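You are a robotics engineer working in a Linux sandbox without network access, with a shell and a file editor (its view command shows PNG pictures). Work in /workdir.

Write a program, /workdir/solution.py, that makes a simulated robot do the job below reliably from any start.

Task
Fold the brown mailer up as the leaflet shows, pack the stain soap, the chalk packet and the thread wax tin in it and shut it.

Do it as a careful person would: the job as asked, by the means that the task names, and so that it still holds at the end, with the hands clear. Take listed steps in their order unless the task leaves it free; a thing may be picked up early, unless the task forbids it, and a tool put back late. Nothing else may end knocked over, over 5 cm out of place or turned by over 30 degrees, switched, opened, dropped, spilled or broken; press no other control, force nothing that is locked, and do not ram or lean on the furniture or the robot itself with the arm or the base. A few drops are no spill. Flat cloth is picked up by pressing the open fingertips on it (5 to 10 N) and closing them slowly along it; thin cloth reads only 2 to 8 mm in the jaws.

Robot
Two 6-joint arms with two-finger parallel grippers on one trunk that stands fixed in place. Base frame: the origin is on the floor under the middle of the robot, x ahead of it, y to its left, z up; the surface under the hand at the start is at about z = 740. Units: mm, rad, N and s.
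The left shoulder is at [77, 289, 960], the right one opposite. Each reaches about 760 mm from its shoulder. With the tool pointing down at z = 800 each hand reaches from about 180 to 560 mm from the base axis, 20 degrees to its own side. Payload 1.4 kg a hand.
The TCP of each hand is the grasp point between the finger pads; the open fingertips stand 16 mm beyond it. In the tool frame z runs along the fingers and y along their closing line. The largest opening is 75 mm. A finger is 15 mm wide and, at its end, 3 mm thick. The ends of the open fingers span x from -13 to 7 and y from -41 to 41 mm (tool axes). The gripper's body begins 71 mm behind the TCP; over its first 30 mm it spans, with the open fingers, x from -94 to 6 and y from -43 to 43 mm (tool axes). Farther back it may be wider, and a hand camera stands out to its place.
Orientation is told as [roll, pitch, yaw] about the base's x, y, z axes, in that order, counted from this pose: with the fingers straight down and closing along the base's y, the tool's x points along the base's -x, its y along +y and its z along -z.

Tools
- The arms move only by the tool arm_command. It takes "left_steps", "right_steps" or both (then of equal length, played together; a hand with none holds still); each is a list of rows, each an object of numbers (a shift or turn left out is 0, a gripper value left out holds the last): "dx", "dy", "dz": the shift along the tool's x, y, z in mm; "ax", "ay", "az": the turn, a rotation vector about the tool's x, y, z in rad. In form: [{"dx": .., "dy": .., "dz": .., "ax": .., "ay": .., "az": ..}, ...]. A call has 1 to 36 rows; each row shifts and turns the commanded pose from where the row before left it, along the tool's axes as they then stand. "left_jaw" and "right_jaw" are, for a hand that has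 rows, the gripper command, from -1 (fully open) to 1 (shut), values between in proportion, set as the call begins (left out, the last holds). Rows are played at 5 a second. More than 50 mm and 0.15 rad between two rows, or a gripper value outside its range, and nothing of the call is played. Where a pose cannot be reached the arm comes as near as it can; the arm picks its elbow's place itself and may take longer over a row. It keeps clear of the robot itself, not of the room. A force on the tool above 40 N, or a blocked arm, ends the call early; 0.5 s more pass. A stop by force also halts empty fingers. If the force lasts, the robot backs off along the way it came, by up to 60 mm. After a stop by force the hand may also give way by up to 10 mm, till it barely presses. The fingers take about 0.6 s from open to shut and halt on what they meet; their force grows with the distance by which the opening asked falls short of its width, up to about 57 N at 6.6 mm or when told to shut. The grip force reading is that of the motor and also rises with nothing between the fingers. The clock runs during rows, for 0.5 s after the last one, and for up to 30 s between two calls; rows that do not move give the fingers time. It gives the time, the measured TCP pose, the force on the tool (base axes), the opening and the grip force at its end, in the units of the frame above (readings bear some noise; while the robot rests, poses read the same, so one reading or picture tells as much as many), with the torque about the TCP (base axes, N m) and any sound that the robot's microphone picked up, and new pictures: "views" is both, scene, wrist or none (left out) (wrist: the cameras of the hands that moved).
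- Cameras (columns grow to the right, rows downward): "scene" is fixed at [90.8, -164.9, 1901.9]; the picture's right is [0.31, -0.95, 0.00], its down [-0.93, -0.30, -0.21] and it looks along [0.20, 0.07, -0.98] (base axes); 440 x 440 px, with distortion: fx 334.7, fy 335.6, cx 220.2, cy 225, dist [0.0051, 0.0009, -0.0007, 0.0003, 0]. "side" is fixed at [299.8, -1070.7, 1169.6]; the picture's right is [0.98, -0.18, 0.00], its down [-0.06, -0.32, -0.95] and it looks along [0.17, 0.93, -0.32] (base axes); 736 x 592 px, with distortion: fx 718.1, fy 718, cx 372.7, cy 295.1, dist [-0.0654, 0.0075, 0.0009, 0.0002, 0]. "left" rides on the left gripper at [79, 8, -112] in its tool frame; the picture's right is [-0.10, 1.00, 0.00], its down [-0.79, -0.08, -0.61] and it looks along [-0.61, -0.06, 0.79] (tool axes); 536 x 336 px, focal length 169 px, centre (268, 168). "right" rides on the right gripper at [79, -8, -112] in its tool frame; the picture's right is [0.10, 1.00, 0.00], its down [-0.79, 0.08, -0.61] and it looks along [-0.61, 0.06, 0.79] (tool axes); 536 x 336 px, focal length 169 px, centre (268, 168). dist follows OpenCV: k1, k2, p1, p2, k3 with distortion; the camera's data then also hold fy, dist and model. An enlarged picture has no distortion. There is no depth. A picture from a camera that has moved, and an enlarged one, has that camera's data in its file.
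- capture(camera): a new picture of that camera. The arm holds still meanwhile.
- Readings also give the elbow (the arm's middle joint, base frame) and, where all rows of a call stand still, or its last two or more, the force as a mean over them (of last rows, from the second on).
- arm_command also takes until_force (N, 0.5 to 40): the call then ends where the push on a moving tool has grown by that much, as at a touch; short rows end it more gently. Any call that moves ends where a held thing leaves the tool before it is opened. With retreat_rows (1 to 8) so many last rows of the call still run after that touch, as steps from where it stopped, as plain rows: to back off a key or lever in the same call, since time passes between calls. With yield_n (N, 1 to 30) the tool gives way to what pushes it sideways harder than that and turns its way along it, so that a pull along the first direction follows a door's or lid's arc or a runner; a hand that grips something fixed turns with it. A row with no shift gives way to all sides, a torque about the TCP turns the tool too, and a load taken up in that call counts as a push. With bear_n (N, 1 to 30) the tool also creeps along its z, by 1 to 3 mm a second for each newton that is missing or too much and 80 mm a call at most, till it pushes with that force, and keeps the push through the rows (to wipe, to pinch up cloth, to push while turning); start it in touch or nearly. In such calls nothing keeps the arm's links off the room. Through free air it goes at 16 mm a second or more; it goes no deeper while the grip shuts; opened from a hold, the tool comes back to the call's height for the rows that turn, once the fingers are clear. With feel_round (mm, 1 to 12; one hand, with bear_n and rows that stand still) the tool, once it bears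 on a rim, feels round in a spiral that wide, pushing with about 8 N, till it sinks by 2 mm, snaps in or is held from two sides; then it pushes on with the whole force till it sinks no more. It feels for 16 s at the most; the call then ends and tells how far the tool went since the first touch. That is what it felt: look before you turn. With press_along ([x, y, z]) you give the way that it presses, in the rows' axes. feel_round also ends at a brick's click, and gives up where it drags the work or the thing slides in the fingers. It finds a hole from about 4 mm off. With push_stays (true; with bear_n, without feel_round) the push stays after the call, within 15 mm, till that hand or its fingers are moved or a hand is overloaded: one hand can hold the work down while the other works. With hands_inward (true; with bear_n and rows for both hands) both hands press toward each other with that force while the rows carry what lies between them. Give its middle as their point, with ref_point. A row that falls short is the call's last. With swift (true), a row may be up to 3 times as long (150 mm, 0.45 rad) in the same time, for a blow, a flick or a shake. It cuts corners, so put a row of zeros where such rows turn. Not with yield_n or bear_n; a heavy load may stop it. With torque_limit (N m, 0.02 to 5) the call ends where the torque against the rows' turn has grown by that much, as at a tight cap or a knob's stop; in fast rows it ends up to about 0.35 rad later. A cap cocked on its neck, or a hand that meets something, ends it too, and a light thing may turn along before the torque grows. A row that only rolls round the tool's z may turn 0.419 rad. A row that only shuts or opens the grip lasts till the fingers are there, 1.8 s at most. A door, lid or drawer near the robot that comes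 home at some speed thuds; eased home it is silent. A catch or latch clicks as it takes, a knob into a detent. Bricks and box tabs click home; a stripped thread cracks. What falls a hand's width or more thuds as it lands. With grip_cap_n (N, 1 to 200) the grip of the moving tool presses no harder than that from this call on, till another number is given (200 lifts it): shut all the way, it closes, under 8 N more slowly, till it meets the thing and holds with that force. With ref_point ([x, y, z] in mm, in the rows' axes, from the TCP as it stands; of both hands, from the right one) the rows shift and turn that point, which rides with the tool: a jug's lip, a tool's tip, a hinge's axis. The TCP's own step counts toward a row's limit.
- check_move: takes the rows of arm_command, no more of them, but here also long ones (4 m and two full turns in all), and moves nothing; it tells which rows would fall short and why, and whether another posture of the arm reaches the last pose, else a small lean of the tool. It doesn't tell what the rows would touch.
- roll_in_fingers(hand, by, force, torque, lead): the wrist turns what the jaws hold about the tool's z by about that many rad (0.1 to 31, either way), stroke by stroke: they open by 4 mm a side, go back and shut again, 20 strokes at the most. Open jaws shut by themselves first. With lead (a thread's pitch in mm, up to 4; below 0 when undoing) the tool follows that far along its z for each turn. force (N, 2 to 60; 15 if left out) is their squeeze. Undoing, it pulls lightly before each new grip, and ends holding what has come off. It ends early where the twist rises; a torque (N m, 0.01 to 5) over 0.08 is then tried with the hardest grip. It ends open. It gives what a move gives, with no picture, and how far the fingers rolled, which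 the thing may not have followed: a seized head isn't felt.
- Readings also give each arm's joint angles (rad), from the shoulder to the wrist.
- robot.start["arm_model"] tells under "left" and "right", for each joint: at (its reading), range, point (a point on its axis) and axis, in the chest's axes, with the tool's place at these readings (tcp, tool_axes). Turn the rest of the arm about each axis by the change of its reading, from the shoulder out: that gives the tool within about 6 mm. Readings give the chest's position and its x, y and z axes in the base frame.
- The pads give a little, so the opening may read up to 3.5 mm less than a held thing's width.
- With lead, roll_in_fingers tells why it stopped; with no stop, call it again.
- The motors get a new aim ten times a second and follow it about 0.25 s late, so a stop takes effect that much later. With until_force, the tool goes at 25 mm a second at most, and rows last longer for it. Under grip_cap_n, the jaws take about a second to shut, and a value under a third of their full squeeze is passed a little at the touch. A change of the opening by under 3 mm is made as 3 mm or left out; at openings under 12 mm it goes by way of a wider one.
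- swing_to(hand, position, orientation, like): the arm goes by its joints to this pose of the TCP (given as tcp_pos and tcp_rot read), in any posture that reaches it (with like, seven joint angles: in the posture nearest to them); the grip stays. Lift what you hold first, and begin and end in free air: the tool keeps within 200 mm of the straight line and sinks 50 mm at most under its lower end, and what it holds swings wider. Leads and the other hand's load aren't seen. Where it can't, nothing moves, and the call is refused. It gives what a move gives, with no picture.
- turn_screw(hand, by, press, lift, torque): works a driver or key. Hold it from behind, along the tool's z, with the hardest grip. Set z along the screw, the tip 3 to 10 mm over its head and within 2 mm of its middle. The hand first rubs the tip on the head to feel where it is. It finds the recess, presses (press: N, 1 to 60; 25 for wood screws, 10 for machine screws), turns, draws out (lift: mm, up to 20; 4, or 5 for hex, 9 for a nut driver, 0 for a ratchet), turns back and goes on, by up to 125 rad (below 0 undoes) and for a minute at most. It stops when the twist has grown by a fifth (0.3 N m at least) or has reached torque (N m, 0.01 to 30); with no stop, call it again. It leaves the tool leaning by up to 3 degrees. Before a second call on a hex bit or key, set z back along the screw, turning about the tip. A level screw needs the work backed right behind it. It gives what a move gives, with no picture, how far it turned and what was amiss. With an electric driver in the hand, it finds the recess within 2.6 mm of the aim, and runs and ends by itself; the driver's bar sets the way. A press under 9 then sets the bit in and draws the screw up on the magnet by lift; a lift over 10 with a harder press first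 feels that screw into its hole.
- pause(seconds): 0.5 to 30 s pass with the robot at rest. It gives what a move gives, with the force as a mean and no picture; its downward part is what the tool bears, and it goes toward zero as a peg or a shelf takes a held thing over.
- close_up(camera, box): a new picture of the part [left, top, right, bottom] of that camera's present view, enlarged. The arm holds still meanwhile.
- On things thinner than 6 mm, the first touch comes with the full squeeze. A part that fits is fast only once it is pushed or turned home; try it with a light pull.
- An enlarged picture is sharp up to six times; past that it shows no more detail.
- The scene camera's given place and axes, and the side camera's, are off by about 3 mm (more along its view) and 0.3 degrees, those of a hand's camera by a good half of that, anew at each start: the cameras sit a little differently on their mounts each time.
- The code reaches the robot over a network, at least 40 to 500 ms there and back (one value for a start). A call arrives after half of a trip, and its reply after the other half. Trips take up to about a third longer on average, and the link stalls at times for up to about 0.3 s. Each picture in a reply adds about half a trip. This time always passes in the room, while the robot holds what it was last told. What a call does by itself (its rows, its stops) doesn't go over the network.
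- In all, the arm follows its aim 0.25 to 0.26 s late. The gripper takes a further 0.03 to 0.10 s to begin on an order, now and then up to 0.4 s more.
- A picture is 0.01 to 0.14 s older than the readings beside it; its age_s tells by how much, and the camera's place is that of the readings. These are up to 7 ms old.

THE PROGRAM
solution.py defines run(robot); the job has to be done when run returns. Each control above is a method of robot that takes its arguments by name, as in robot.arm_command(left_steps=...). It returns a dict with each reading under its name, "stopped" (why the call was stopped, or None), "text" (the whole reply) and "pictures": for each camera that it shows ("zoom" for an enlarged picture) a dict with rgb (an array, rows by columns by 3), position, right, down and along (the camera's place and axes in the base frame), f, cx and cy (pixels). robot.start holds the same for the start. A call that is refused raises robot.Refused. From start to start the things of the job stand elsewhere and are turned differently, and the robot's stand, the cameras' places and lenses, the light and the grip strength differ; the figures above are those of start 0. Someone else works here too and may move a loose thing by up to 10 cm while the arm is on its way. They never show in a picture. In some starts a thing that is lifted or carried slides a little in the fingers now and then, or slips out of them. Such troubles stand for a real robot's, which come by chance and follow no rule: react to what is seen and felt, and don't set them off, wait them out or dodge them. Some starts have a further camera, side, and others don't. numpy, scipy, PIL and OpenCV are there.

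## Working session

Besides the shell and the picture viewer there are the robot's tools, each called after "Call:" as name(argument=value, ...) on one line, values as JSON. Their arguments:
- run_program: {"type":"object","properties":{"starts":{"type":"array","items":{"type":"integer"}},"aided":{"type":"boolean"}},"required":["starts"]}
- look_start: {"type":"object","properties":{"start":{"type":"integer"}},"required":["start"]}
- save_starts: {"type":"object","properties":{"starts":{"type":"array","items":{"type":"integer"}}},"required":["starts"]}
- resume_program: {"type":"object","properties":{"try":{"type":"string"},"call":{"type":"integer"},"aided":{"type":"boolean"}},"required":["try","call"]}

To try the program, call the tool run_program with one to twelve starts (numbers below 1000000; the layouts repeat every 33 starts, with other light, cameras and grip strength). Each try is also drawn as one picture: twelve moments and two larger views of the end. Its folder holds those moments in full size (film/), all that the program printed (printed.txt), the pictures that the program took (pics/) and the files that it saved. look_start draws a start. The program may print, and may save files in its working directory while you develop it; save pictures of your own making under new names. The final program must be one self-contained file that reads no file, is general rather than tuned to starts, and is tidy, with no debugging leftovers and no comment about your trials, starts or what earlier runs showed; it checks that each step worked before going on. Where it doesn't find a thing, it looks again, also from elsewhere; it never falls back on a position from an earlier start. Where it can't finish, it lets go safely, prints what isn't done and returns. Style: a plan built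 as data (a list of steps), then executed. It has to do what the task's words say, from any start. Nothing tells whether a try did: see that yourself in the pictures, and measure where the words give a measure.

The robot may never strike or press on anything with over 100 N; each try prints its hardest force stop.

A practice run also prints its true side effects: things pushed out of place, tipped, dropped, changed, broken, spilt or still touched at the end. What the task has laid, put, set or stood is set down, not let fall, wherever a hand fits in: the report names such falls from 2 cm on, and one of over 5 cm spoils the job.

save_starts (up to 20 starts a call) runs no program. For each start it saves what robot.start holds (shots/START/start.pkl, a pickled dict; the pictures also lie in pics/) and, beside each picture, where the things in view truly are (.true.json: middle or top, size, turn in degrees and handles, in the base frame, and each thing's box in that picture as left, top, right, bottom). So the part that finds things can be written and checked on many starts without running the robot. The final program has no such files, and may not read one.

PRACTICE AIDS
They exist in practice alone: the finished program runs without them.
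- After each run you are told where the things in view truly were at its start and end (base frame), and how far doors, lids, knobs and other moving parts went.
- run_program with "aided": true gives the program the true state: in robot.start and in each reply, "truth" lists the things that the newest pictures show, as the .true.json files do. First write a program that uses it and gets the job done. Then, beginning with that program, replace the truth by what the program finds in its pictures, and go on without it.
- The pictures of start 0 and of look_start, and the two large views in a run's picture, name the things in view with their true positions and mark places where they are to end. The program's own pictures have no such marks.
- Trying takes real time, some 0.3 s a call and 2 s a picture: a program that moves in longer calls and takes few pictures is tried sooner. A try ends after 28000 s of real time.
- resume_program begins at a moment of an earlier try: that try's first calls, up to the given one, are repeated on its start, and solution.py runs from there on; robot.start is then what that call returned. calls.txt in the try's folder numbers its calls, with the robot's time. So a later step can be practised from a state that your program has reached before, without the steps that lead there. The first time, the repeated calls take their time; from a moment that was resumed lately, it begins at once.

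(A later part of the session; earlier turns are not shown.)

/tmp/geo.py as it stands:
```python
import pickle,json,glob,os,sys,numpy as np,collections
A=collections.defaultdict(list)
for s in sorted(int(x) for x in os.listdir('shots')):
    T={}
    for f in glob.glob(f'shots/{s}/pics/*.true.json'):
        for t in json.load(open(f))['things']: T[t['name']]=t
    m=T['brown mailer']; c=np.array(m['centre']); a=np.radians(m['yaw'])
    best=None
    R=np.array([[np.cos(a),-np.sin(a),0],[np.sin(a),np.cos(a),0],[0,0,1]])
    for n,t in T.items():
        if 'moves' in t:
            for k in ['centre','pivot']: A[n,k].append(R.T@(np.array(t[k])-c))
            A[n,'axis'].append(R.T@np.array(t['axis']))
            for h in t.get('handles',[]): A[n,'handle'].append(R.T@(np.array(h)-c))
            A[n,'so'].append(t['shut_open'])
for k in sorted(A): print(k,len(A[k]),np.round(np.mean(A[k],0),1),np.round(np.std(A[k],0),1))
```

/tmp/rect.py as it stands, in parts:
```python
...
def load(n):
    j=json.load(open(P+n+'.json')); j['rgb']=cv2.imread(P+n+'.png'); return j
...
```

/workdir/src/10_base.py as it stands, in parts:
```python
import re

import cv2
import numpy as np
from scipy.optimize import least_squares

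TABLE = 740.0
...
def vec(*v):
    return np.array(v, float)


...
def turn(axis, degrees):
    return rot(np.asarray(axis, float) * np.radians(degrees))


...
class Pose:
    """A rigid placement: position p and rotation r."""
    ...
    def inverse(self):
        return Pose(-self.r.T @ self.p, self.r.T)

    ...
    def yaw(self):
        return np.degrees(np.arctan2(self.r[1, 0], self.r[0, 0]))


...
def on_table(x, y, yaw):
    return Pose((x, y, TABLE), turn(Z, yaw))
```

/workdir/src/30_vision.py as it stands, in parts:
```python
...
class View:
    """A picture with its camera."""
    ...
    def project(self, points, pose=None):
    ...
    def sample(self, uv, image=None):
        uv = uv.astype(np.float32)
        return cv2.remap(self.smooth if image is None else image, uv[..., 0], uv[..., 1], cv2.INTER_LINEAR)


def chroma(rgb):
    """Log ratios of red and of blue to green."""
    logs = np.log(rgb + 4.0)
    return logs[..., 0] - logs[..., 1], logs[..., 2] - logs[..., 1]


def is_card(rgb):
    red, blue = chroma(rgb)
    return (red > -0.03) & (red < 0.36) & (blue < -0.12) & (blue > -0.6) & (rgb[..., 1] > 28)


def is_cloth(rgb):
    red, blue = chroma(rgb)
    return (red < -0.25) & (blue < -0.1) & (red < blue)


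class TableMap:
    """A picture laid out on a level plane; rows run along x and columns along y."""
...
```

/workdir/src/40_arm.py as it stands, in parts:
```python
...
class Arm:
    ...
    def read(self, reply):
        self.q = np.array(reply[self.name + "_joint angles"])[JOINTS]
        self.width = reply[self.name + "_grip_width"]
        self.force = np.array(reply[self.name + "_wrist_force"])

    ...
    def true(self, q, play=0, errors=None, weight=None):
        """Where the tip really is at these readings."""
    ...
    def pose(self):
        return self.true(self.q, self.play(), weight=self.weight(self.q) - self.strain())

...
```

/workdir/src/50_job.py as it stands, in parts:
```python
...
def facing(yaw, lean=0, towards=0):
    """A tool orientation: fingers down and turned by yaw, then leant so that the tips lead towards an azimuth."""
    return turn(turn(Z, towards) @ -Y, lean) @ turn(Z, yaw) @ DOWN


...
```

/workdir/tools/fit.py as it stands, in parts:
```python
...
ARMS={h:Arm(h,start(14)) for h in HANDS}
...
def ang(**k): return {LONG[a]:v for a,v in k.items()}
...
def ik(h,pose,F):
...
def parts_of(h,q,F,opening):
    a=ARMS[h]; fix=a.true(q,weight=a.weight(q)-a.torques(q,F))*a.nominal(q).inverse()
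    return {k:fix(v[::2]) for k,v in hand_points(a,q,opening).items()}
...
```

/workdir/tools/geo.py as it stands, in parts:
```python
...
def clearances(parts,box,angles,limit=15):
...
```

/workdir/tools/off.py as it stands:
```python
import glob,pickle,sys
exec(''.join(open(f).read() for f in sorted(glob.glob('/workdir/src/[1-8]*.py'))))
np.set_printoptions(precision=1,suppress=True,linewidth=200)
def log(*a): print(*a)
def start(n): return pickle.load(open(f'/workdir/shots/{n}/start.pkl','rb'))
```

View /workdir/v/a.png

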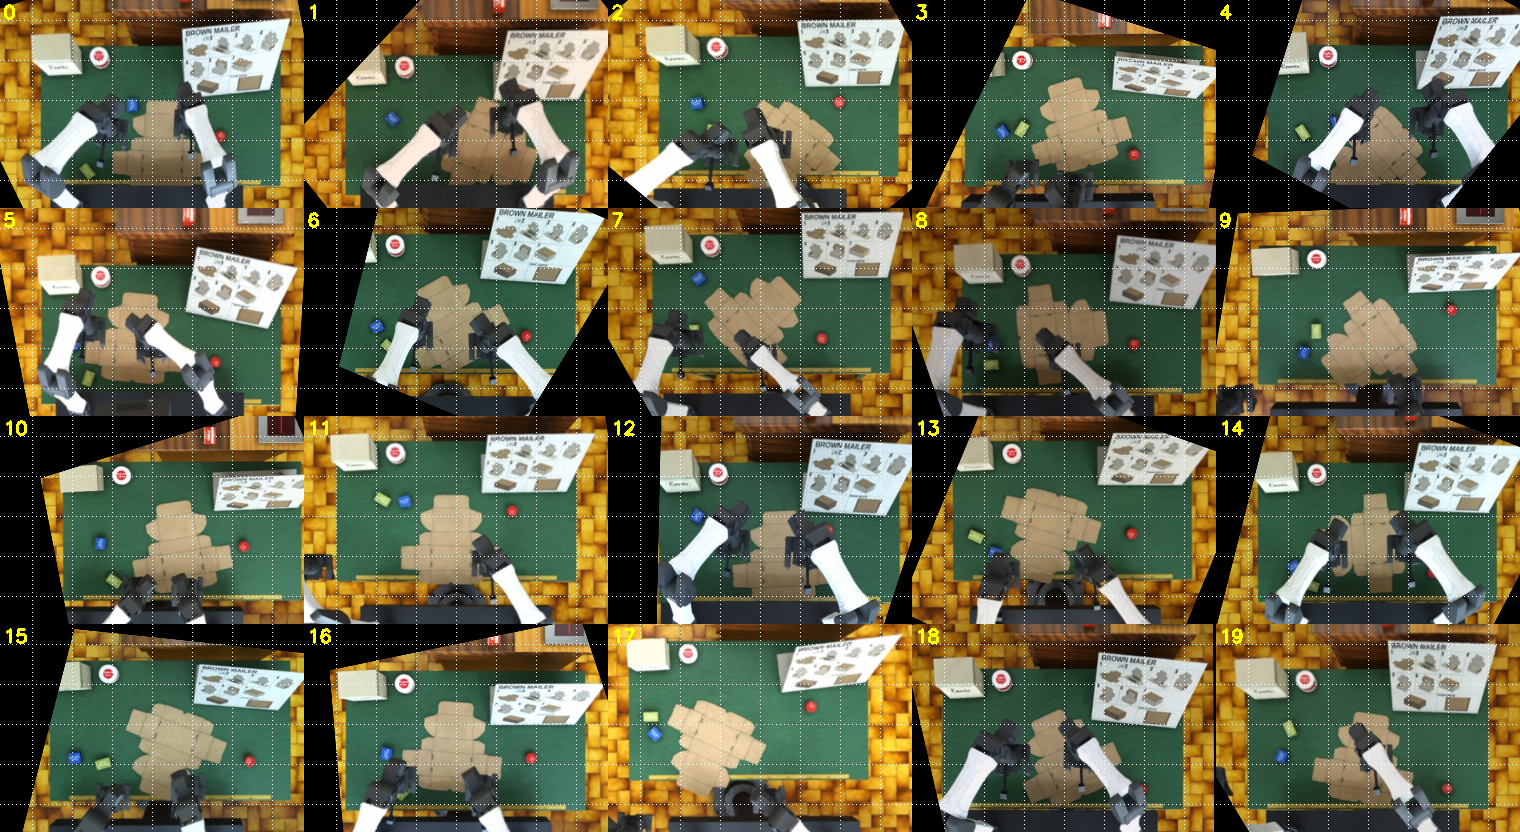

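```bash
cd /workdir; tail -14 exp/tab.py; cut -c1-200 runs/054_start14/log.txt | tail -24; python3 - <<'EOF'
exec(open('/workdir/tools/off.py').read())
import json
print([ (n,start(n)['pictures']['scene']['position'], int(start(n)['pictures']['scene']['f'])) for n in range(20)])
for name in ('stain soap','chalk packet','thread wax tin','cloth','card'):
    out=[]
    for n in range(20):
        v=View(start(n)['pictures']['scene']); T={t['name']:t for t in json.load(open(f'shots/{n}/pics/000_scene.true.json'))['things']}
        if name in T:
            t=T[name]; P=on_table(*t['centre'][:2],t['yaw'])([(x,y,17) for x in (-17,17) for y in (-16,16)]+[(0,-18,17),(0,18,17)])
        elif name=='cloth':
            m=TableMap(v,TABLE,10.); P=m.points[is_cloth(m.rgb)&m.seen]
        elif name=='card':
            m=TableMap(v,TABLE,10.,(300,-200),(600,200)); P=m.points[is_card(m.rgb)&m.seen]
        else: continue
        c=np.median(v.sample(v.project(np.array(P))[None])[0],0); r,b=chroma(c); out.append('%d:%.2f,%.2f,%d'%(n,r,b,c[1]))
    print(name,' '.join(out))
EOF
```

```text
    b.move({h:[U(a,0,8) for a in range(to,16,10)]+[U(20,0,30),job.tip((170,-30,170),R(-50))]},step=20); believe(job,truth(job,'lidrel',side=False),lid=-5)
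    b.move({'left':[P(90,0),P(90,0,25),job.tip((-190,-20,130),r)]}); believe(job,truth(job,'free',side=False))
def experiment(job):
    b=job.body; h='left'
    b.move({h:[G(job,h,96,21,9,0,0)]}); b.grip(h,9,rest=5); truth(job,'o9',side=False); where(job,h)
    b.move({h:[PALM(job,h,73,10)]},step=6)
    for F in (18,26,30,33):
        b.move({h:[PALM(job,h,73,F)]},rest=2); truth(job,f'F{F}',side=False); where(job,h)
        if np.linalg.norm(job.arms[h].force)>30: break
    b.move({h:[PALM(job,h,74,0)]},rest=1)
    b.grip(h,30); p=job.arms[h].goal; b.move({h:[p.shifted(30*Z),p.shifted(80*Z-30*p.r[:,2])]}); believe(job,truth(job,'open'),**{SHORT(k):v for k,v in flap(h,90,180).items()})
    unhold(job,'right')
    b.move({'left':[job.tip((-200,-40,170),mirror('left',-10,10,-90))],'right':[job.tip((200,-40,170),mirror('right',-10,10,-90))]},step=40,angle=.13)
    job.park(); believe(job,truth(job,'parked')); log(job.locate(),job.box.p,job.box.yaw); checkpoint(job,'tray')
[379] o9: front=88 back=88 Lfe=90 Rfe=90 Louter=90 Ltop=69 Linner=110 Router=90 Rtop=90 Rinner=90 lid=-4 | ? Lbe,Rbe,Rwing,tuck | ([417.0, -5.0, 742.0], -90.0, 0)
     l tip [-98.8  20.   22.5] miss [1.7 5.  1.5] read [ 0.4  0.4 -0.8] felt [ 0.   3.  -5.3] w 10.3
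[382] F18: front=88 back=88 Lfe=90 Rfe=90 Louter=90 Ltop=82 Linner=98 Router=90 Rtop=90 Rinner=90 lid=-6 | ? Lbe,Rbe,Rwing,tuck | ([417.0, -5.0, 741.0], -90.0, 0)
     l tip [-98.9  22.1  22. ] miss [1.1 5.3 8.5] read [  0.6   5.5 -25.7] felt [  0.1   4.7 -16.9] w 10.1
[384] F26: front=88 back=89 Lfe=90 Rfe=90 Louter=90 Ltop=91 Linner=89 Router=90 Rtop=90 Rinner=90 lid=-6 | ? Lbe,Rbe,Rwing,tuck | ([417.0, -5.0, 741.0], -90.0, 0)
     l tip [-103.1   18.7   14.5] miss [-3.1  2.   1.1] read [  0.4   2.1 -27.8] felt [ -0.5   3.9 -20.1] w 9.5
[386] F30: front=88 back=89 Lfe=90 Rfe=90 Louter=90 Ltop=91 Linner=89 Router=90 Rtop=90 Rinner=90 lid=-6 | ? Lbe,Rbe,Rwing,tuck | ([417.0, -5.0, 741.0], -90.0, 0)
     l tip [-102.9   19.2   14.4] miss [-2.9  2.5  0.9] read [ -0.7   2.3 -31.2] felt [ -0.6   3.9 -22.1] w 9.5
[391] open: front=89 back=90 Lfe=90 Rfe=90 Lbe=90 Louter=90 Ltop=90 Linner=89 Router=90 Rtop=90 Rinner=90 lid=-6 | ? Rbe,Rwing,tuck | ([417.0, -5.0, 743.0], -90.0, 1)
[398] parked: front=89 Lfe=90 Rfe=90 Louter=90 Ltop=90 Linner=89 Router=90 Rtop=90 Rinner=90 | ? back,Lbe,Rbe,lid,tuck | ([417.0, -4.0, 741.0], -90.0, 0)
0.7 [413.4  -5.1 740. ] -89.5
checkpoint tray at call 399
[(0, array([  90.8, -164.9, 1901.9]), 334), (1, array([  85.4,   58.1, 1900.7]), 317), (2, array([ 218.5, -362.3, 1885.8]), 348), (3, array([ 751.6, -270.9, 1820. ]), 402), (4, array([ 100.1,  164.4, 1864.3]), 483), (5, array([ -63.7,  -71.1, 2190.2]), 473), (6, array([ 216.3,  105.8, 1865.4]), 477), (7, array([  88.3, -254.3, 2196.4]), 431), (8, array([ 160.5, -156.4, 1922.3]), 336), (9, array([ 730.8,  -63.1, 1913.1]), 319), (10, array([ 710.1, -146.2, 2236.6]), 469), (11, array([ 358.4,   -5.9, 1969.6]), 318), (12, array([  92.4,  -46.7, 1867.1]), 420), (13, array([ 520.7,  106.5, 1934.3]), 391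), (14, array([ 125.6,   64.3, 1915.7]), 386), (15, array([ 714.2, -171.9, 1881.5]), 380), (16, array([ 580. ,  -82.3, 1866.1]), 351), (17, array([ 627.5,  239.7, 1960.3]), 326), (18, array([ 143.6,  -80.6, 1889.6]), 366), (19, array([ 129.2, -236.2, 1913. ]), 326)]
stain soap 0:-0.15,-0.62,113 1:0.07,-0.05,232 2:-0.01,-0.04,74 3:-0.15,-0.60,166 4:-0.17,-0.51,176 5:-0.08,-0.68,127 6:-0.15,-0.37,179 7:-0.06,0.02,30 8:-0.10,-0.66,100 9:-0.15,-0.51,193 10:-0.18,-0.60,140 11:-0.17,-0.52,203 12:-0.10,0.13,38 13:-0.15,-0.59,181 14:-0.14,-0.39,104 15:-0.21,-0.52,172 16:-0.13,-0.06,84 17:-0.12,-0.46,197 18:-0.13,0.09,54 19:-0.15,-0.55,176
chalk packet 0:-0.63,0.65,99 1:-0.57,0.60,85 2:-0.67,0.62,99 3:-0.70,0.65,93 4:-0.22,0.46,130 5:-0.00,0.00,254 6:-0.81,0.71,90 7:-0.58,0.44,77 8:-0.15,0.30,43 9:-0.71,0.70,75 10:-0.64,0.56,100 11:-0.63,0.61,115 12:-0.67,0.72,90 13:-0.51,0.60,81 14:-0.59,0.60,83 15:-0.75,0.68,87 16:-0.73,0.71,103 17:-0.62,0.56,126 18:-0.00,0.01,241 19:-0.71,0.66,85
thread wax tin 0:1.02,-0.05,53 1:-0.03,0.02,143 2:0.75,-0.15,79 3:1.13,-0.05,53 4:-0.02,0.03,148 5:0.95,-0.16,58 6:1.06,-0.10,50 7:1.03,-0.03,59 8:1.01,-0.27,48 9:1.15,-0.09,51 10:1.02,-0.09,63 11:1.13,-0.12,60 12:0.06,0.05,72 13:0.99,-0.20,63 14:0.21,0.00,160 15:0.98,-0.01,70 16:0.96,-0.03,64 17:0.90,-0.15,78 18:0.45,-0.03,60 19:0.82,-0.08,56
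cloth 0:-0.57,-0.28,92 1:-0.46,-0.39,81 2:-0.51,-0.36,100 3:-0.51,-0.31,95 4:-0.57,-0.24,82 5:-0.49,-0.32,94 6:-0.61,-0.31,87 7:-0.53,-0.33,81 8:-0.50,-0.37,59 9:-0.53,-0.24,94 10:-0.55,-0.30,100 11:-0.56,-0.28,104 12:-0.55,-0.24,86 13:-0.54,-0.33,86 14:-0.58,-0.31,83 15:-0.60,-0.26,100 16:-0.58,-0.23,102 17:-0.53,-0.27,125 18:-0.56,-0.29,79 19:-0.53,-0.32,86
card 0:0.10,-0.24,143 1:0.21,-0.34,133 2:0.14,-0.31,167 3:0.14,-0.29,156 4:0.13,-0.22,133 5:0.17,-0.29,159 6:0.08,-0.27,142 7:0.15,-0.28,144 8:0.19,-0.31,108 9:0.13,-0.22,155 10:0.12,-0.25,166 11:0.11,-0.24,173 12:0.10,-0.22,140 13:0.14,-0.29,144 14:0.10,-0.27,141 15:0.06,-0.23,166 16:0.09,-0.20,168 17:0.12,-0.22,203 18:0.13,-0.25,127 19:0.14,-0.27,141
```

```bash
cd /workdir; sed -n 1,14p tools/fit.py | cut -c1-220; cat > tools/o6.py <<'EOF'
exec(open('/workdir/tools/fit.py').read())
import itertools
F=np.zeros(6)
T=ang(front=89,back=90,Lfe=90,Rfe=90,Lbe=90,Rbe=90,Louter=90,Ltop=90,Linner=90,Router=90,Rtop=90,Rinner=90)
box=on_table(390,0,-90)
for lid in (-5,):
  A={**T,'lid':lid}
  for name,h,x,y,w in (('soap','left',-56,8,46),('soap','left',-56,0,46),('tin','right',57,24,52),('tin','right',57,15,52),('chalk','left',0,-18,50),('chalk','left',0,-10,50)):
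    R=[]
    for yaw,lean,tilt in itertools.product((0,) if name!='tin' else (-30,-15,0,15),(12,18,24,28,32,36,40),(0,) if name=='chalk' else (10,14,18,22)):
        r=turn(Y,-np.sign(x)*tilt)@facing(90+yaw,lean,90+yaw); pose=box*Pose((x,y,7+w/2*np.sin(np.radians(tilt))),r); q=ik(h,pose,F)
        if q is None: continue
        a=ARMS[h]; J=np.degrees(np.minimum(q-a.low,a.high-q).min())
        C=clearances(parts_of(h,q,F,w+7),box,A,20); C={k:v for k,v in C.items() if k[1] not in('floor','table')}
        k=min(C,key=C.get) if C else None; R.append((C.get(k,20),yaw,lean,tilt,J,k))
    R.sort(key=lambda t:-t[0]+abs(t[3])*.3)
    print(lid,name,x,y)
    for t in R[:4]: print('   gap %.0f yaw %d lean %d tilt %d J %.0f'%t[:5],t[5])
EOF
python3 tools/o6.py
```

```text
# offline optimiser of hand orientations: frames = [(angles, {hand:(point,r,finger,force,opening,contacts)})]
exec(open('/workdir/tools/off.py').read()); exec(open('/workdir/tools/geo.py').read())
ARMS={h:Arm(h,start(14)) for h in HANDS}
LONG={n.replace('left ','L').replace('right ','R').replace('front ear','fe').replace('back ear','be'):n for n in PANELS}
SHORTN={v:k for k,v in LONG.items()}
def ang(**k): return {LONG[a]:v for a,v in k.items()}
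SEED={}
def ik(h,pose,F):
    a=ARMS[h]; q=SEED.get(h)
    for q0 in ([q] if q is not None else [])+[None]:
        if q0 is None:
            q0=a.zero.copy(); p0=a.true(q0)
            for p in between(p0,[natural(h,vec(330,200*own(h),900)),pose],120,.5)[:-1]:
                q1=a.solve(p,q0,F,margin=-1); q0=q0 if q1 is None else q1
-5 soap -56 8
   gap 10 yaw 0 lean 32 tilt 18 J 53 ('f+', 'left inner')
   gap 9 yaw 0 lean 32 tilt 22 J 50 ('body', 'front')
   gap 6 yaw 0 lean 32 tilt 14 J 56 ('f+', 'left inner')
   gap 6 yaw 0 lean 36 tilt 14 J 53 ('f+', 'left inner')
-5 soap -56 0
   gap 11 yaw 0 lean 28 tilt 18 J 56 ('f-', 'lid')
   gap 7 yaw 0 lean 28 tilt 14 J 59 ('f+', 'left inner')
   gap 9 yaw 0 lean 28 tilt 22 J 52 ('body', 'front')
   gap 6 yaw 0 lean 32 tilt 14 J 56 ('f+', 'left inner')
-5 tin 57 24
   gap 8 yaw 0 lean 40 tilt 22 J 46 ('f-', 'right inner')
   gap 4 yaw -15 lean 40 tilt 10 J 47 ('f+', 'lid')
   gap 4 yaw -15 lean 40 tilt 14 J 44 ('f+', 'lid')
   gap 5 yaw 0 lean 40 tilt 18 J 48 ('f-', 'right inner')
-5 tin 57 15
   gap 9 yaw -15 lean 40 tilt 14 J 44 ('body', 'front')
   gap 10 yaw -15 lean 40 tilt 18 J 41 ('body', 'front')
   gap 7 yaw -15 lean 40 tilt 10 J 46 ('body', 'front')
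   gap 9 yaw 0 lean 36 tilt 22 J 48 ('f-', 'right inner')
-5 chalk 0 -18
   gap 11 yaw 0 lean 18 tilt 0 J 60 ('f+', 'lid')
   gap 8 yaw 0 lean 24 tilt 0 J 68 ('body', 'front')
   gap 2 yaw 0 lean 28 tilt 0 J 67 ('body', 'front')
   gap 0 yaw 0 lean 12 tilt 0 J 53 ('j5', 'tuck')
-5 chalk 0 -10
   gap 14 yaw 0 lean 24 tilt 0 J 67 ('f+', 'lid')
   gap 9 yaw 0 lean 28 tilt 0 J 68 ('body', 'front')
   gap 4 yaw 0 lean 32 tilt 0 J 64 ('body', 'front')
   gap 3 yaw 0 lean 18 tilt 0 J 60 ('f+', 'lid')
```

```bash
cd /workdir; tail -12 runs/053_start14/solution.py | cut -c1-260; cut -c1-200 runs/053_start14/log.txt | tail -16; grep -n "z4\|z5\|z7\|up:\|gap\|lift" runs/052_start14/log.txt | cut -c1-170; grep -A1 "z42" runs/052_start14/log.txt | grep tip
```

```text
    b.move({'left':[P(90,0),P(90,0,25),job.tip((-190,-20,130),r)]}); believe(job,truth(job,'free',side=False))
def experiment(job):
    b=job.body; h='left'
    b.grip(h,44)
    b.follow(h,[G(job,h,64,32,44,-4,2),G(job,h,63,22,44,-2,2)]); truth(job,'low',side=False); where(job,h,'right')
    b.grip(h,30); b.move({h:[G(job,h,76,21,30,0,0)]}); truth(job,'o30',side=False); where(job,h); checkpoint(job,'o30')
    b.grip(h,0,rest=5,grip_cap_n=200); truth(job,'shut',side=False); where(job,h); log(b.reply[h+'_grip_force'])
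    w=job.arms[h].width
    for lean in (-8,-16,8,16):
        if job.arms[h].width<11: break
        b.move({h:[G(job,h,105-w,21,w,lean,0)]},rest=2); truth(job,f'lean{lean}',side=False); where(job,h); w=job.arms[h].width
    checkpoint(job,'shut')
    misses (1 1 2) (3 2 1)
[371] low: front=88 back=88 Lfe=90 Rfe=90 Lbe=89 Louter=89 Ltop=98 Linner=48 Router=90 Rtop=90 Rinner=90 | ? Rbe,lid,Lwing,Rwing,tuck | ([416.0, -4.0, 742.0], -89.0, 0)
     l tip [-81.8  16.8  22.7] miss [3.2 1.8 1.4] read [ 3.   3.1 -4.3] felt [-0.3  1.6 -2.8] w 43.9
     r tip [ 56.8 -62.4  43.4] miss [-1.2  0.6 -0.6] read [ -1.9   1.6 -24.5] felt [ -0.4   0.1 -20.9] w 2.3
[374] o30: front=88 back=88 Lfe=90 Rfe=90 Lbe=90 Louter=89 Ltop=98 Linner=60 Router=90 Rtop=90 Rinner=90 | ? Rbe,lid,Lwing,Rwing,tuck | ([416.0, -4.0, 742.0], -89.0, 0)
     l tip [-87.3  17.6  22. ] miss [3.7 2.6 1. ] read [ 2.2  2.5 -1.6] felt [-0.3  1.9 -2. ] w 30.2
checkpoint o30 at call 374
[376] shut: front=88 back=88 Lfe=90 Rfe=90 Lbe=90 Rbe=90 Louter=90 Ltop=72 Linner=108 Router=90 Rtop=90 Rinner=90 | ? lid,Lwing,Rwing,tuck | ([417.0, -5.0, 741.0], -90.0, 0)
     l tip [-99.5  20.   22.4] miss [-8.5  5.   1.4] read [ 2.8  2.1 -1.1] felt [ 1.4  3.2 -5. ] w 8.8
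60.6
checkpoint shut at call 376
16:[340] lift: front=88 back=88 Lfe=84 Rfe=90 Lbe=79 Rbe=90 Louter=7 Ltop=44 Linner=14 Router=90 Rtop=90 Rinner=90 | ? lid,Lwing,Rwing,tuck | ([415.0, -5.0, 742.0], -89.0
18:[342] gap: front=88 back=88 Lfe=84 Rfe=90 Rbe=90 Ltop=19 Router=90 Rtop=90 Rinner=90 | ? Lbe,lid,Lwing,Rwing,tuck | ([415.0, -5.0, 742.0], -89.0, 0)
19:checkpoint gap at call 342
21:[354] up: front=88 back=88 Rfe=90 Lbe=90 Louter=90 Ltop=36 Linner=7 Router=90 Rtop=90 Rinner=90 lid=-7 | ? Lfe,Rbe,Rwing,tuck | ([416.0, -5.0, 742.0], -89.0, 0)
24:[361] z74: front=88 back=88 Lfe=90 Rfe=90 Lbe=90 Louter=90 Ltop=89 Linner=11 Router=90 Rtop=90 Rinner=90 lid=-6 | ? Rbe,Rwing,tuck | ([416.0, -4.0, 742.0], -89.0, 0)
26:[363] z59: front=88 back=88 Lfe=90 Rfe=90 Lbe=90 Rbe=90 Louter=90 Ltop=99 Linner=14 Router=90 Rtop=90 Rinner=90 | ? lid,Lwing,Rwing,tuck | ([416.0, -4.0, 742.0], -89.0
28:[365] z47: front=88 back=88 Lfe=90 Rfe=90 Lbe=90 Rbe=90 Louter=90 Ltop=100 Linner=29 Router=90 Rtop=90 Rinner=90 | ? lid,Lwing,Rwing,tuck | ([416.0, -4.0, 741.0], -89.
30:[367] z42: front=88 back=88 Lfe=90 Rfe=90 Lbe=90 Rbe=90 Louter=90 Ltop=100 Linner=46 Router=90 Rtop=90 Rinner=90 | ? lid,Lwing,Rwing,tuck | ([416.0, -4.0, 742.0], -89.
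32:checkpoint z42 at call 367
38:    hold_wall(job,'left',88); start_flap(job,'left'); checkpoint(job,'gap'); roll(job,'left'); squeeze(job,'left'); checkpoint(job,'left')
     l tip [-87.   11.9  40.6] miss [ 2.9 -3.1  0.3] read [ 3.4  4.9 -4.2] felt [ 0.4  3.  -4.6] w 30.8
```

```bash
cd /workdir; mkdir -p old && cp -r src old/src_v1 && cp exp/dev.py old/dev_v1.py && cp dry.py old/dry_v1.py
python3 - <<'EOF'
s=open('src/10_base.py').read()
s=s.replace('''import re

import cv2
import numpy as np
from scipy.optimize import least_squares
''','''"""Folds a roll-end mailer from its flat blank, packs three things in it and shuts it.

Units are mm, N and degrees; joint angles and rotation vectors are in rad.
"""
import re
from collections import namedtuple
from itertools import product

import cv2
import numpy as np
from scipy.optimize import least_squares
''')
s+='''

def azimuth(v):
    return np.degrees(np.arctan2(v[1], v[0]))


def spaced(first, last, step):
    """Evenly spaced values from first to last, at most a step apart."""
    return np.linspace(first, last, max(1, int(np.ceil(abs(last - first) / step))) + 1)
'''
s=s.replace("        return np.degrees(np.arctan2(self.r[1, 0], self.r[0, 0]))","        return azimuth(self.r[:, 0])")
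open('src/10_base.py','w').write(s)
EOF
cat > src/25_items.py <<'EOF'


# ---------------------------------------------------------------- the things to pack
# A thing's frame lies under its middle with x along its length. Colours are ranges of the log ratios of red and
# of blue to green. It is set down at `spot` in the mailer's frame, by a hand that leans and rolls clear of the walls.

Item = namedtuple("Item", "name length width height red blue spot lean roll")

SOAP = Item("stain soap", 72, 46, 18, (-0.34, 0.0), (-1.0, -0.33), (-55, 4), 30, 18)
TIN = Item("thread wax tin", 52, 52, 17, (0.55, 2.5), (-0.5, 0.3), (57, 20), 38, -20)
CHALK = Item("chalk packet", 56, 50, 17, (-1.5, -0.2), (0.22, 1.5), (0, -16), 21, 0)
ITEMS = (SOAP, TIN, CHALK)


def gap_to(item, pose, points):
    """How far points lie outside a thing's footprint."""
    d = np.abs(pose.inverse()(points)[..., :2])
    if item.length == item.width:
        return np.linalg.norm(d, axis=-1) - item.width / 2
    d = d - vec(item.length, item.width) / 2
    return np.linalg.norm(np.maximum(d, 0), axis=-1) + np.minimum(d.max(-1), 0)
EOF
cat > src/35_find.py <<'EOF'


def item_from_outline(item, hull, eye, floor):
    """The pose of a thing whose picture, laid on the plane of its top, has this outline; and the error in size."""
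    yaw = cv2.minAreaRect(hull.astype(np.float32))[2]
    spread = (eye[2] - floor) / (eye[2] - floor - item.height)
    fits = []
    for yaw in (yaw, yaw + 90):
        middle, error = np.zeros(2), 0
        for axis, size in zip(turn(Z, yaw)[:2, :2].T, (item.length, item.width)):
            low, high, foot = (hull @ axis).min(), (hull @ axis).max(), eye[:2] @ axis
            if foot < low:
                place, low = high - size / 2, foot + (low - foot) * spread
            elif foot > high:
                place, high = low + size / 2, foot + (high - foot) * spread
            else:
                place = (low + high) / 2
            middle, error = middle + place * axis, error + (high - low - size) ** 2
        fits.append((Pose((*middle, floor), turn(Z, yaw)), np.sqrt(error)))
    return min(fits, key=lambda fit: fit[1])


def find_item(view, item, low, high, floor=TABLE, tolerance=12):
    """The pose of a thing that lies flat between two corners, or None."""
    plan = TableMap(view, floor + item.height, 1.0, low, high)
    red, blue = chroma(plan.rgb)
    mask = (red > item.red[0]) & (red < item.red[1]) & (blue > item.blue[0]) & (blue < item.blue[1]) & plan.seen
    mask = cv2.morphologyEx(mask.astype(np.uint8), cv2.MORPH_OPEN, np.ones((5, 5), np.uint8))
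    mask = cv2.morphologyEx(mask, cv2.MORPH_CLOSE, np.ones((11, 11), np.uint8))
    white = (np.abs(red) < 0.1) & (np.abs(blue) < 0.12) & (plan.rgb[..., 1] > 140)
    found = [(None, tolerance)]
    for contour in cv2.findContours(mask, cv2.RETR_EXTERNAL, cv2.CHAIN_APPROX_SIMPLE)[0]:
        hull = cv2.convexHull(contour)
        ring = np.zeros_like(mask)
        if cv2.contourArea(hull) > 900 and white[cv2.polylines(ring, [hull], True, 1, 14) > mask].mean() < 0.35:
            found.append(item_from_outline(item, hull[:, 0, ::-1] + plan.low, view.pose.p, floor))
    return min(found, key=lambda fit: fit[1])[0]
EOF
cat > tools/t_items.py <<'EOF'
exec(open('/workdir/tools/off.py').read())
import json,time
for cam in ('scene','left','right'):
  print(cam)
  for n in range(20):
    v=View(start(n)['pictures'][cam]); T={}
    for c in ('scene','side','left','right'):
        try: T.update({t['name']:t for t in json.load(open(f'shots/{n}/pics/000_{c}.true.json'))['things']})
        except FileNotFoundError: pass
    vis={t['name'] for t in json.load(open(f'shots/{n}/pics/000_{cam}.true.json'))['things']}
    out=[];t0=time.time()
    for it in ITEMS:
        p=find_item(v,it,(120,-700),(900,650)); t=T[it.name]
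        out.append(it.name.split()[-1]+(' none'+('*' if it.name in vis else '') if p is None else ' %.0f,%.0f,%.0f'%(*(p.p[:2]-t['centre'][:2]),0 if it is TIN else (p.yaw-t['yaw']+90)%180-90)))
    print(n,' | '.join(out),end='    ' if n%2==0 else '\n')
print(time.time()-t0)
EOF
python3 tools/t_items.py
```

```text
scene
0 soap none* | tin -2,5,0 | packet 2,6,0    1 soap none* | tin none* | packet 4,-0,-1
2 soap none* | tin -6,4,0 | packet -1,5,-0    3 soap -5,-2,0 | tin 1,-2,0 | packet -4,-1,-0
4 soap 4,-2,-0 | tin none* | packet none*    5 soap -0,3,-1 | tin -6,2,0 | packet none*
6 soap none* | tin -4,0,0 | packet 0,3,-1    7 soap none* | tin -1,-7,0 | packet -1,-9,-1
8 soap 4,12,0 | tin -2,7,0 | packet none*    9 soap -8,-0,0 | tin -7,5,0 | packet -9,3,1
10 soap 0,-7,1 | tin 4,0,0 | packet -1,-5,2    11 soap 6,-4,-1 | tin 1,-5,0 | packet 6,-2,-1
12 soap none* | tin none* | packet 0,3,-1    13 soap 2,6,-1 | tin 7,6,0 | packet 1,6,0
14 soap none* | tin none* | packet -3,3,3    15 soap -9,8,0 | tin -3,4,0 | packet -12,11,1
16 soap none* | tin -3,1,0 | packet -8,3,-1    17 soap -8,5,-2 | tin -5,7,0 | packet -7,7,3
18 soap none* | tin none* | packet none*    19 soap 2,3,0 | tin 0,-3,0 | packet 4,1,0
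left
0 soap -4,-29,45 | tin 56,-61,0 | packet -3,3,6    1 soap -33,-25,4 | tin none* | packet -50,-18,4
2 soap none* | tin 34,-55,0 | packet none*    3 soap none* | tin -15,0,0 | packet 5,-2,-2
4 soap 0,-13,-4 | tin -27,-25,0 | packet -5,-11,-2    5 soap -2,-1,2 | tin none* | packet -6,4,3
6 soap 11,-6,-1 | tin -4,-34,0 | packet 17,-4,-1    7 soap -9,-22,-1 | tin -42,-22,0 | packet none*
8 soap 4,-3,-3 | tin none* | packet 5,-3,1    9 soap none* | tin -10,-22,0 | packet 9,-6,-0
10 soap -19,-26,7 | tin 92,-73,0 | packet -31,-8,8    11 soap 53,38,-74 | tin 24,22,0 | packet none*
12 soap 11,-17,2 | tin 54,-74,0 | packet none*    13 soap 9,2,-19 | tin -25,-6,0 | packet 12,-6,-3
14 soap -5,3,-0 | tin -12,-10,0 | packet -5,2,-0    15 soap -10,6,-1 | tin -12,-2,0 | packet -10,3,-2
16 soap -3,-5,1 | tin 13,-6,0 | packet -8,-1,1    17 soap none* | tin none* | packet 14,63,1
18 soap none* | tin none* | packet 13,31,-2    19 soap -24,-5,7 | tin none* | packet -17,-7,4
right
0 soap none* | tin 4,11,0 | packet -17,16,4    1 soap none* | tin none* | packet -16,-22,1
2 soap -30,-12,5 | tin none* | packet none*    3 soap -36,-20,-5 | tin -9,-8,0 | packet none*
4 soap -24,42,3 | tin -4,31,0 | packet -14,29,3    5 soap none* | tin -15,47,0 | packet none*
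6 soap 16,28,-1 | tin -20,15,0 | packet 24,29,-3    7 soap 4,-16,-5 | tin -28,0,0 | packet none*
8 soap 13,14,-3 | tin -26,9,0 | packet 11,6,-1    9 soap 18,14,-1 | tin none* | packet 19,20,-1
10 soap -26,-22,1 | tin 4,-5,0 | packet -37,-28,2    11 soap none* | tin none* | packet none*
12 soap -40,-32,1 | tin none* | packet -68,-50,-5    13 soap none* | tin 17,15,0 | packet none*
14 soap -5,-4,1 | tin -1,-2,0 | packet -6,-6,-0    15 soap -1,36,-2 | tin -11,20,0 | packet 5,53,-1
16 soap 14,29,-1 | tin 3,15,0 | packet none*    17 soap 18,22,-2 | tin none* | packet none*
18 soap -5,20,2 | tin 21,1,0 | packet none*    19 soap -21,-38,-2 | tin -1,-20,0 | packet -10,-32,-1
0.2789928913116455
```

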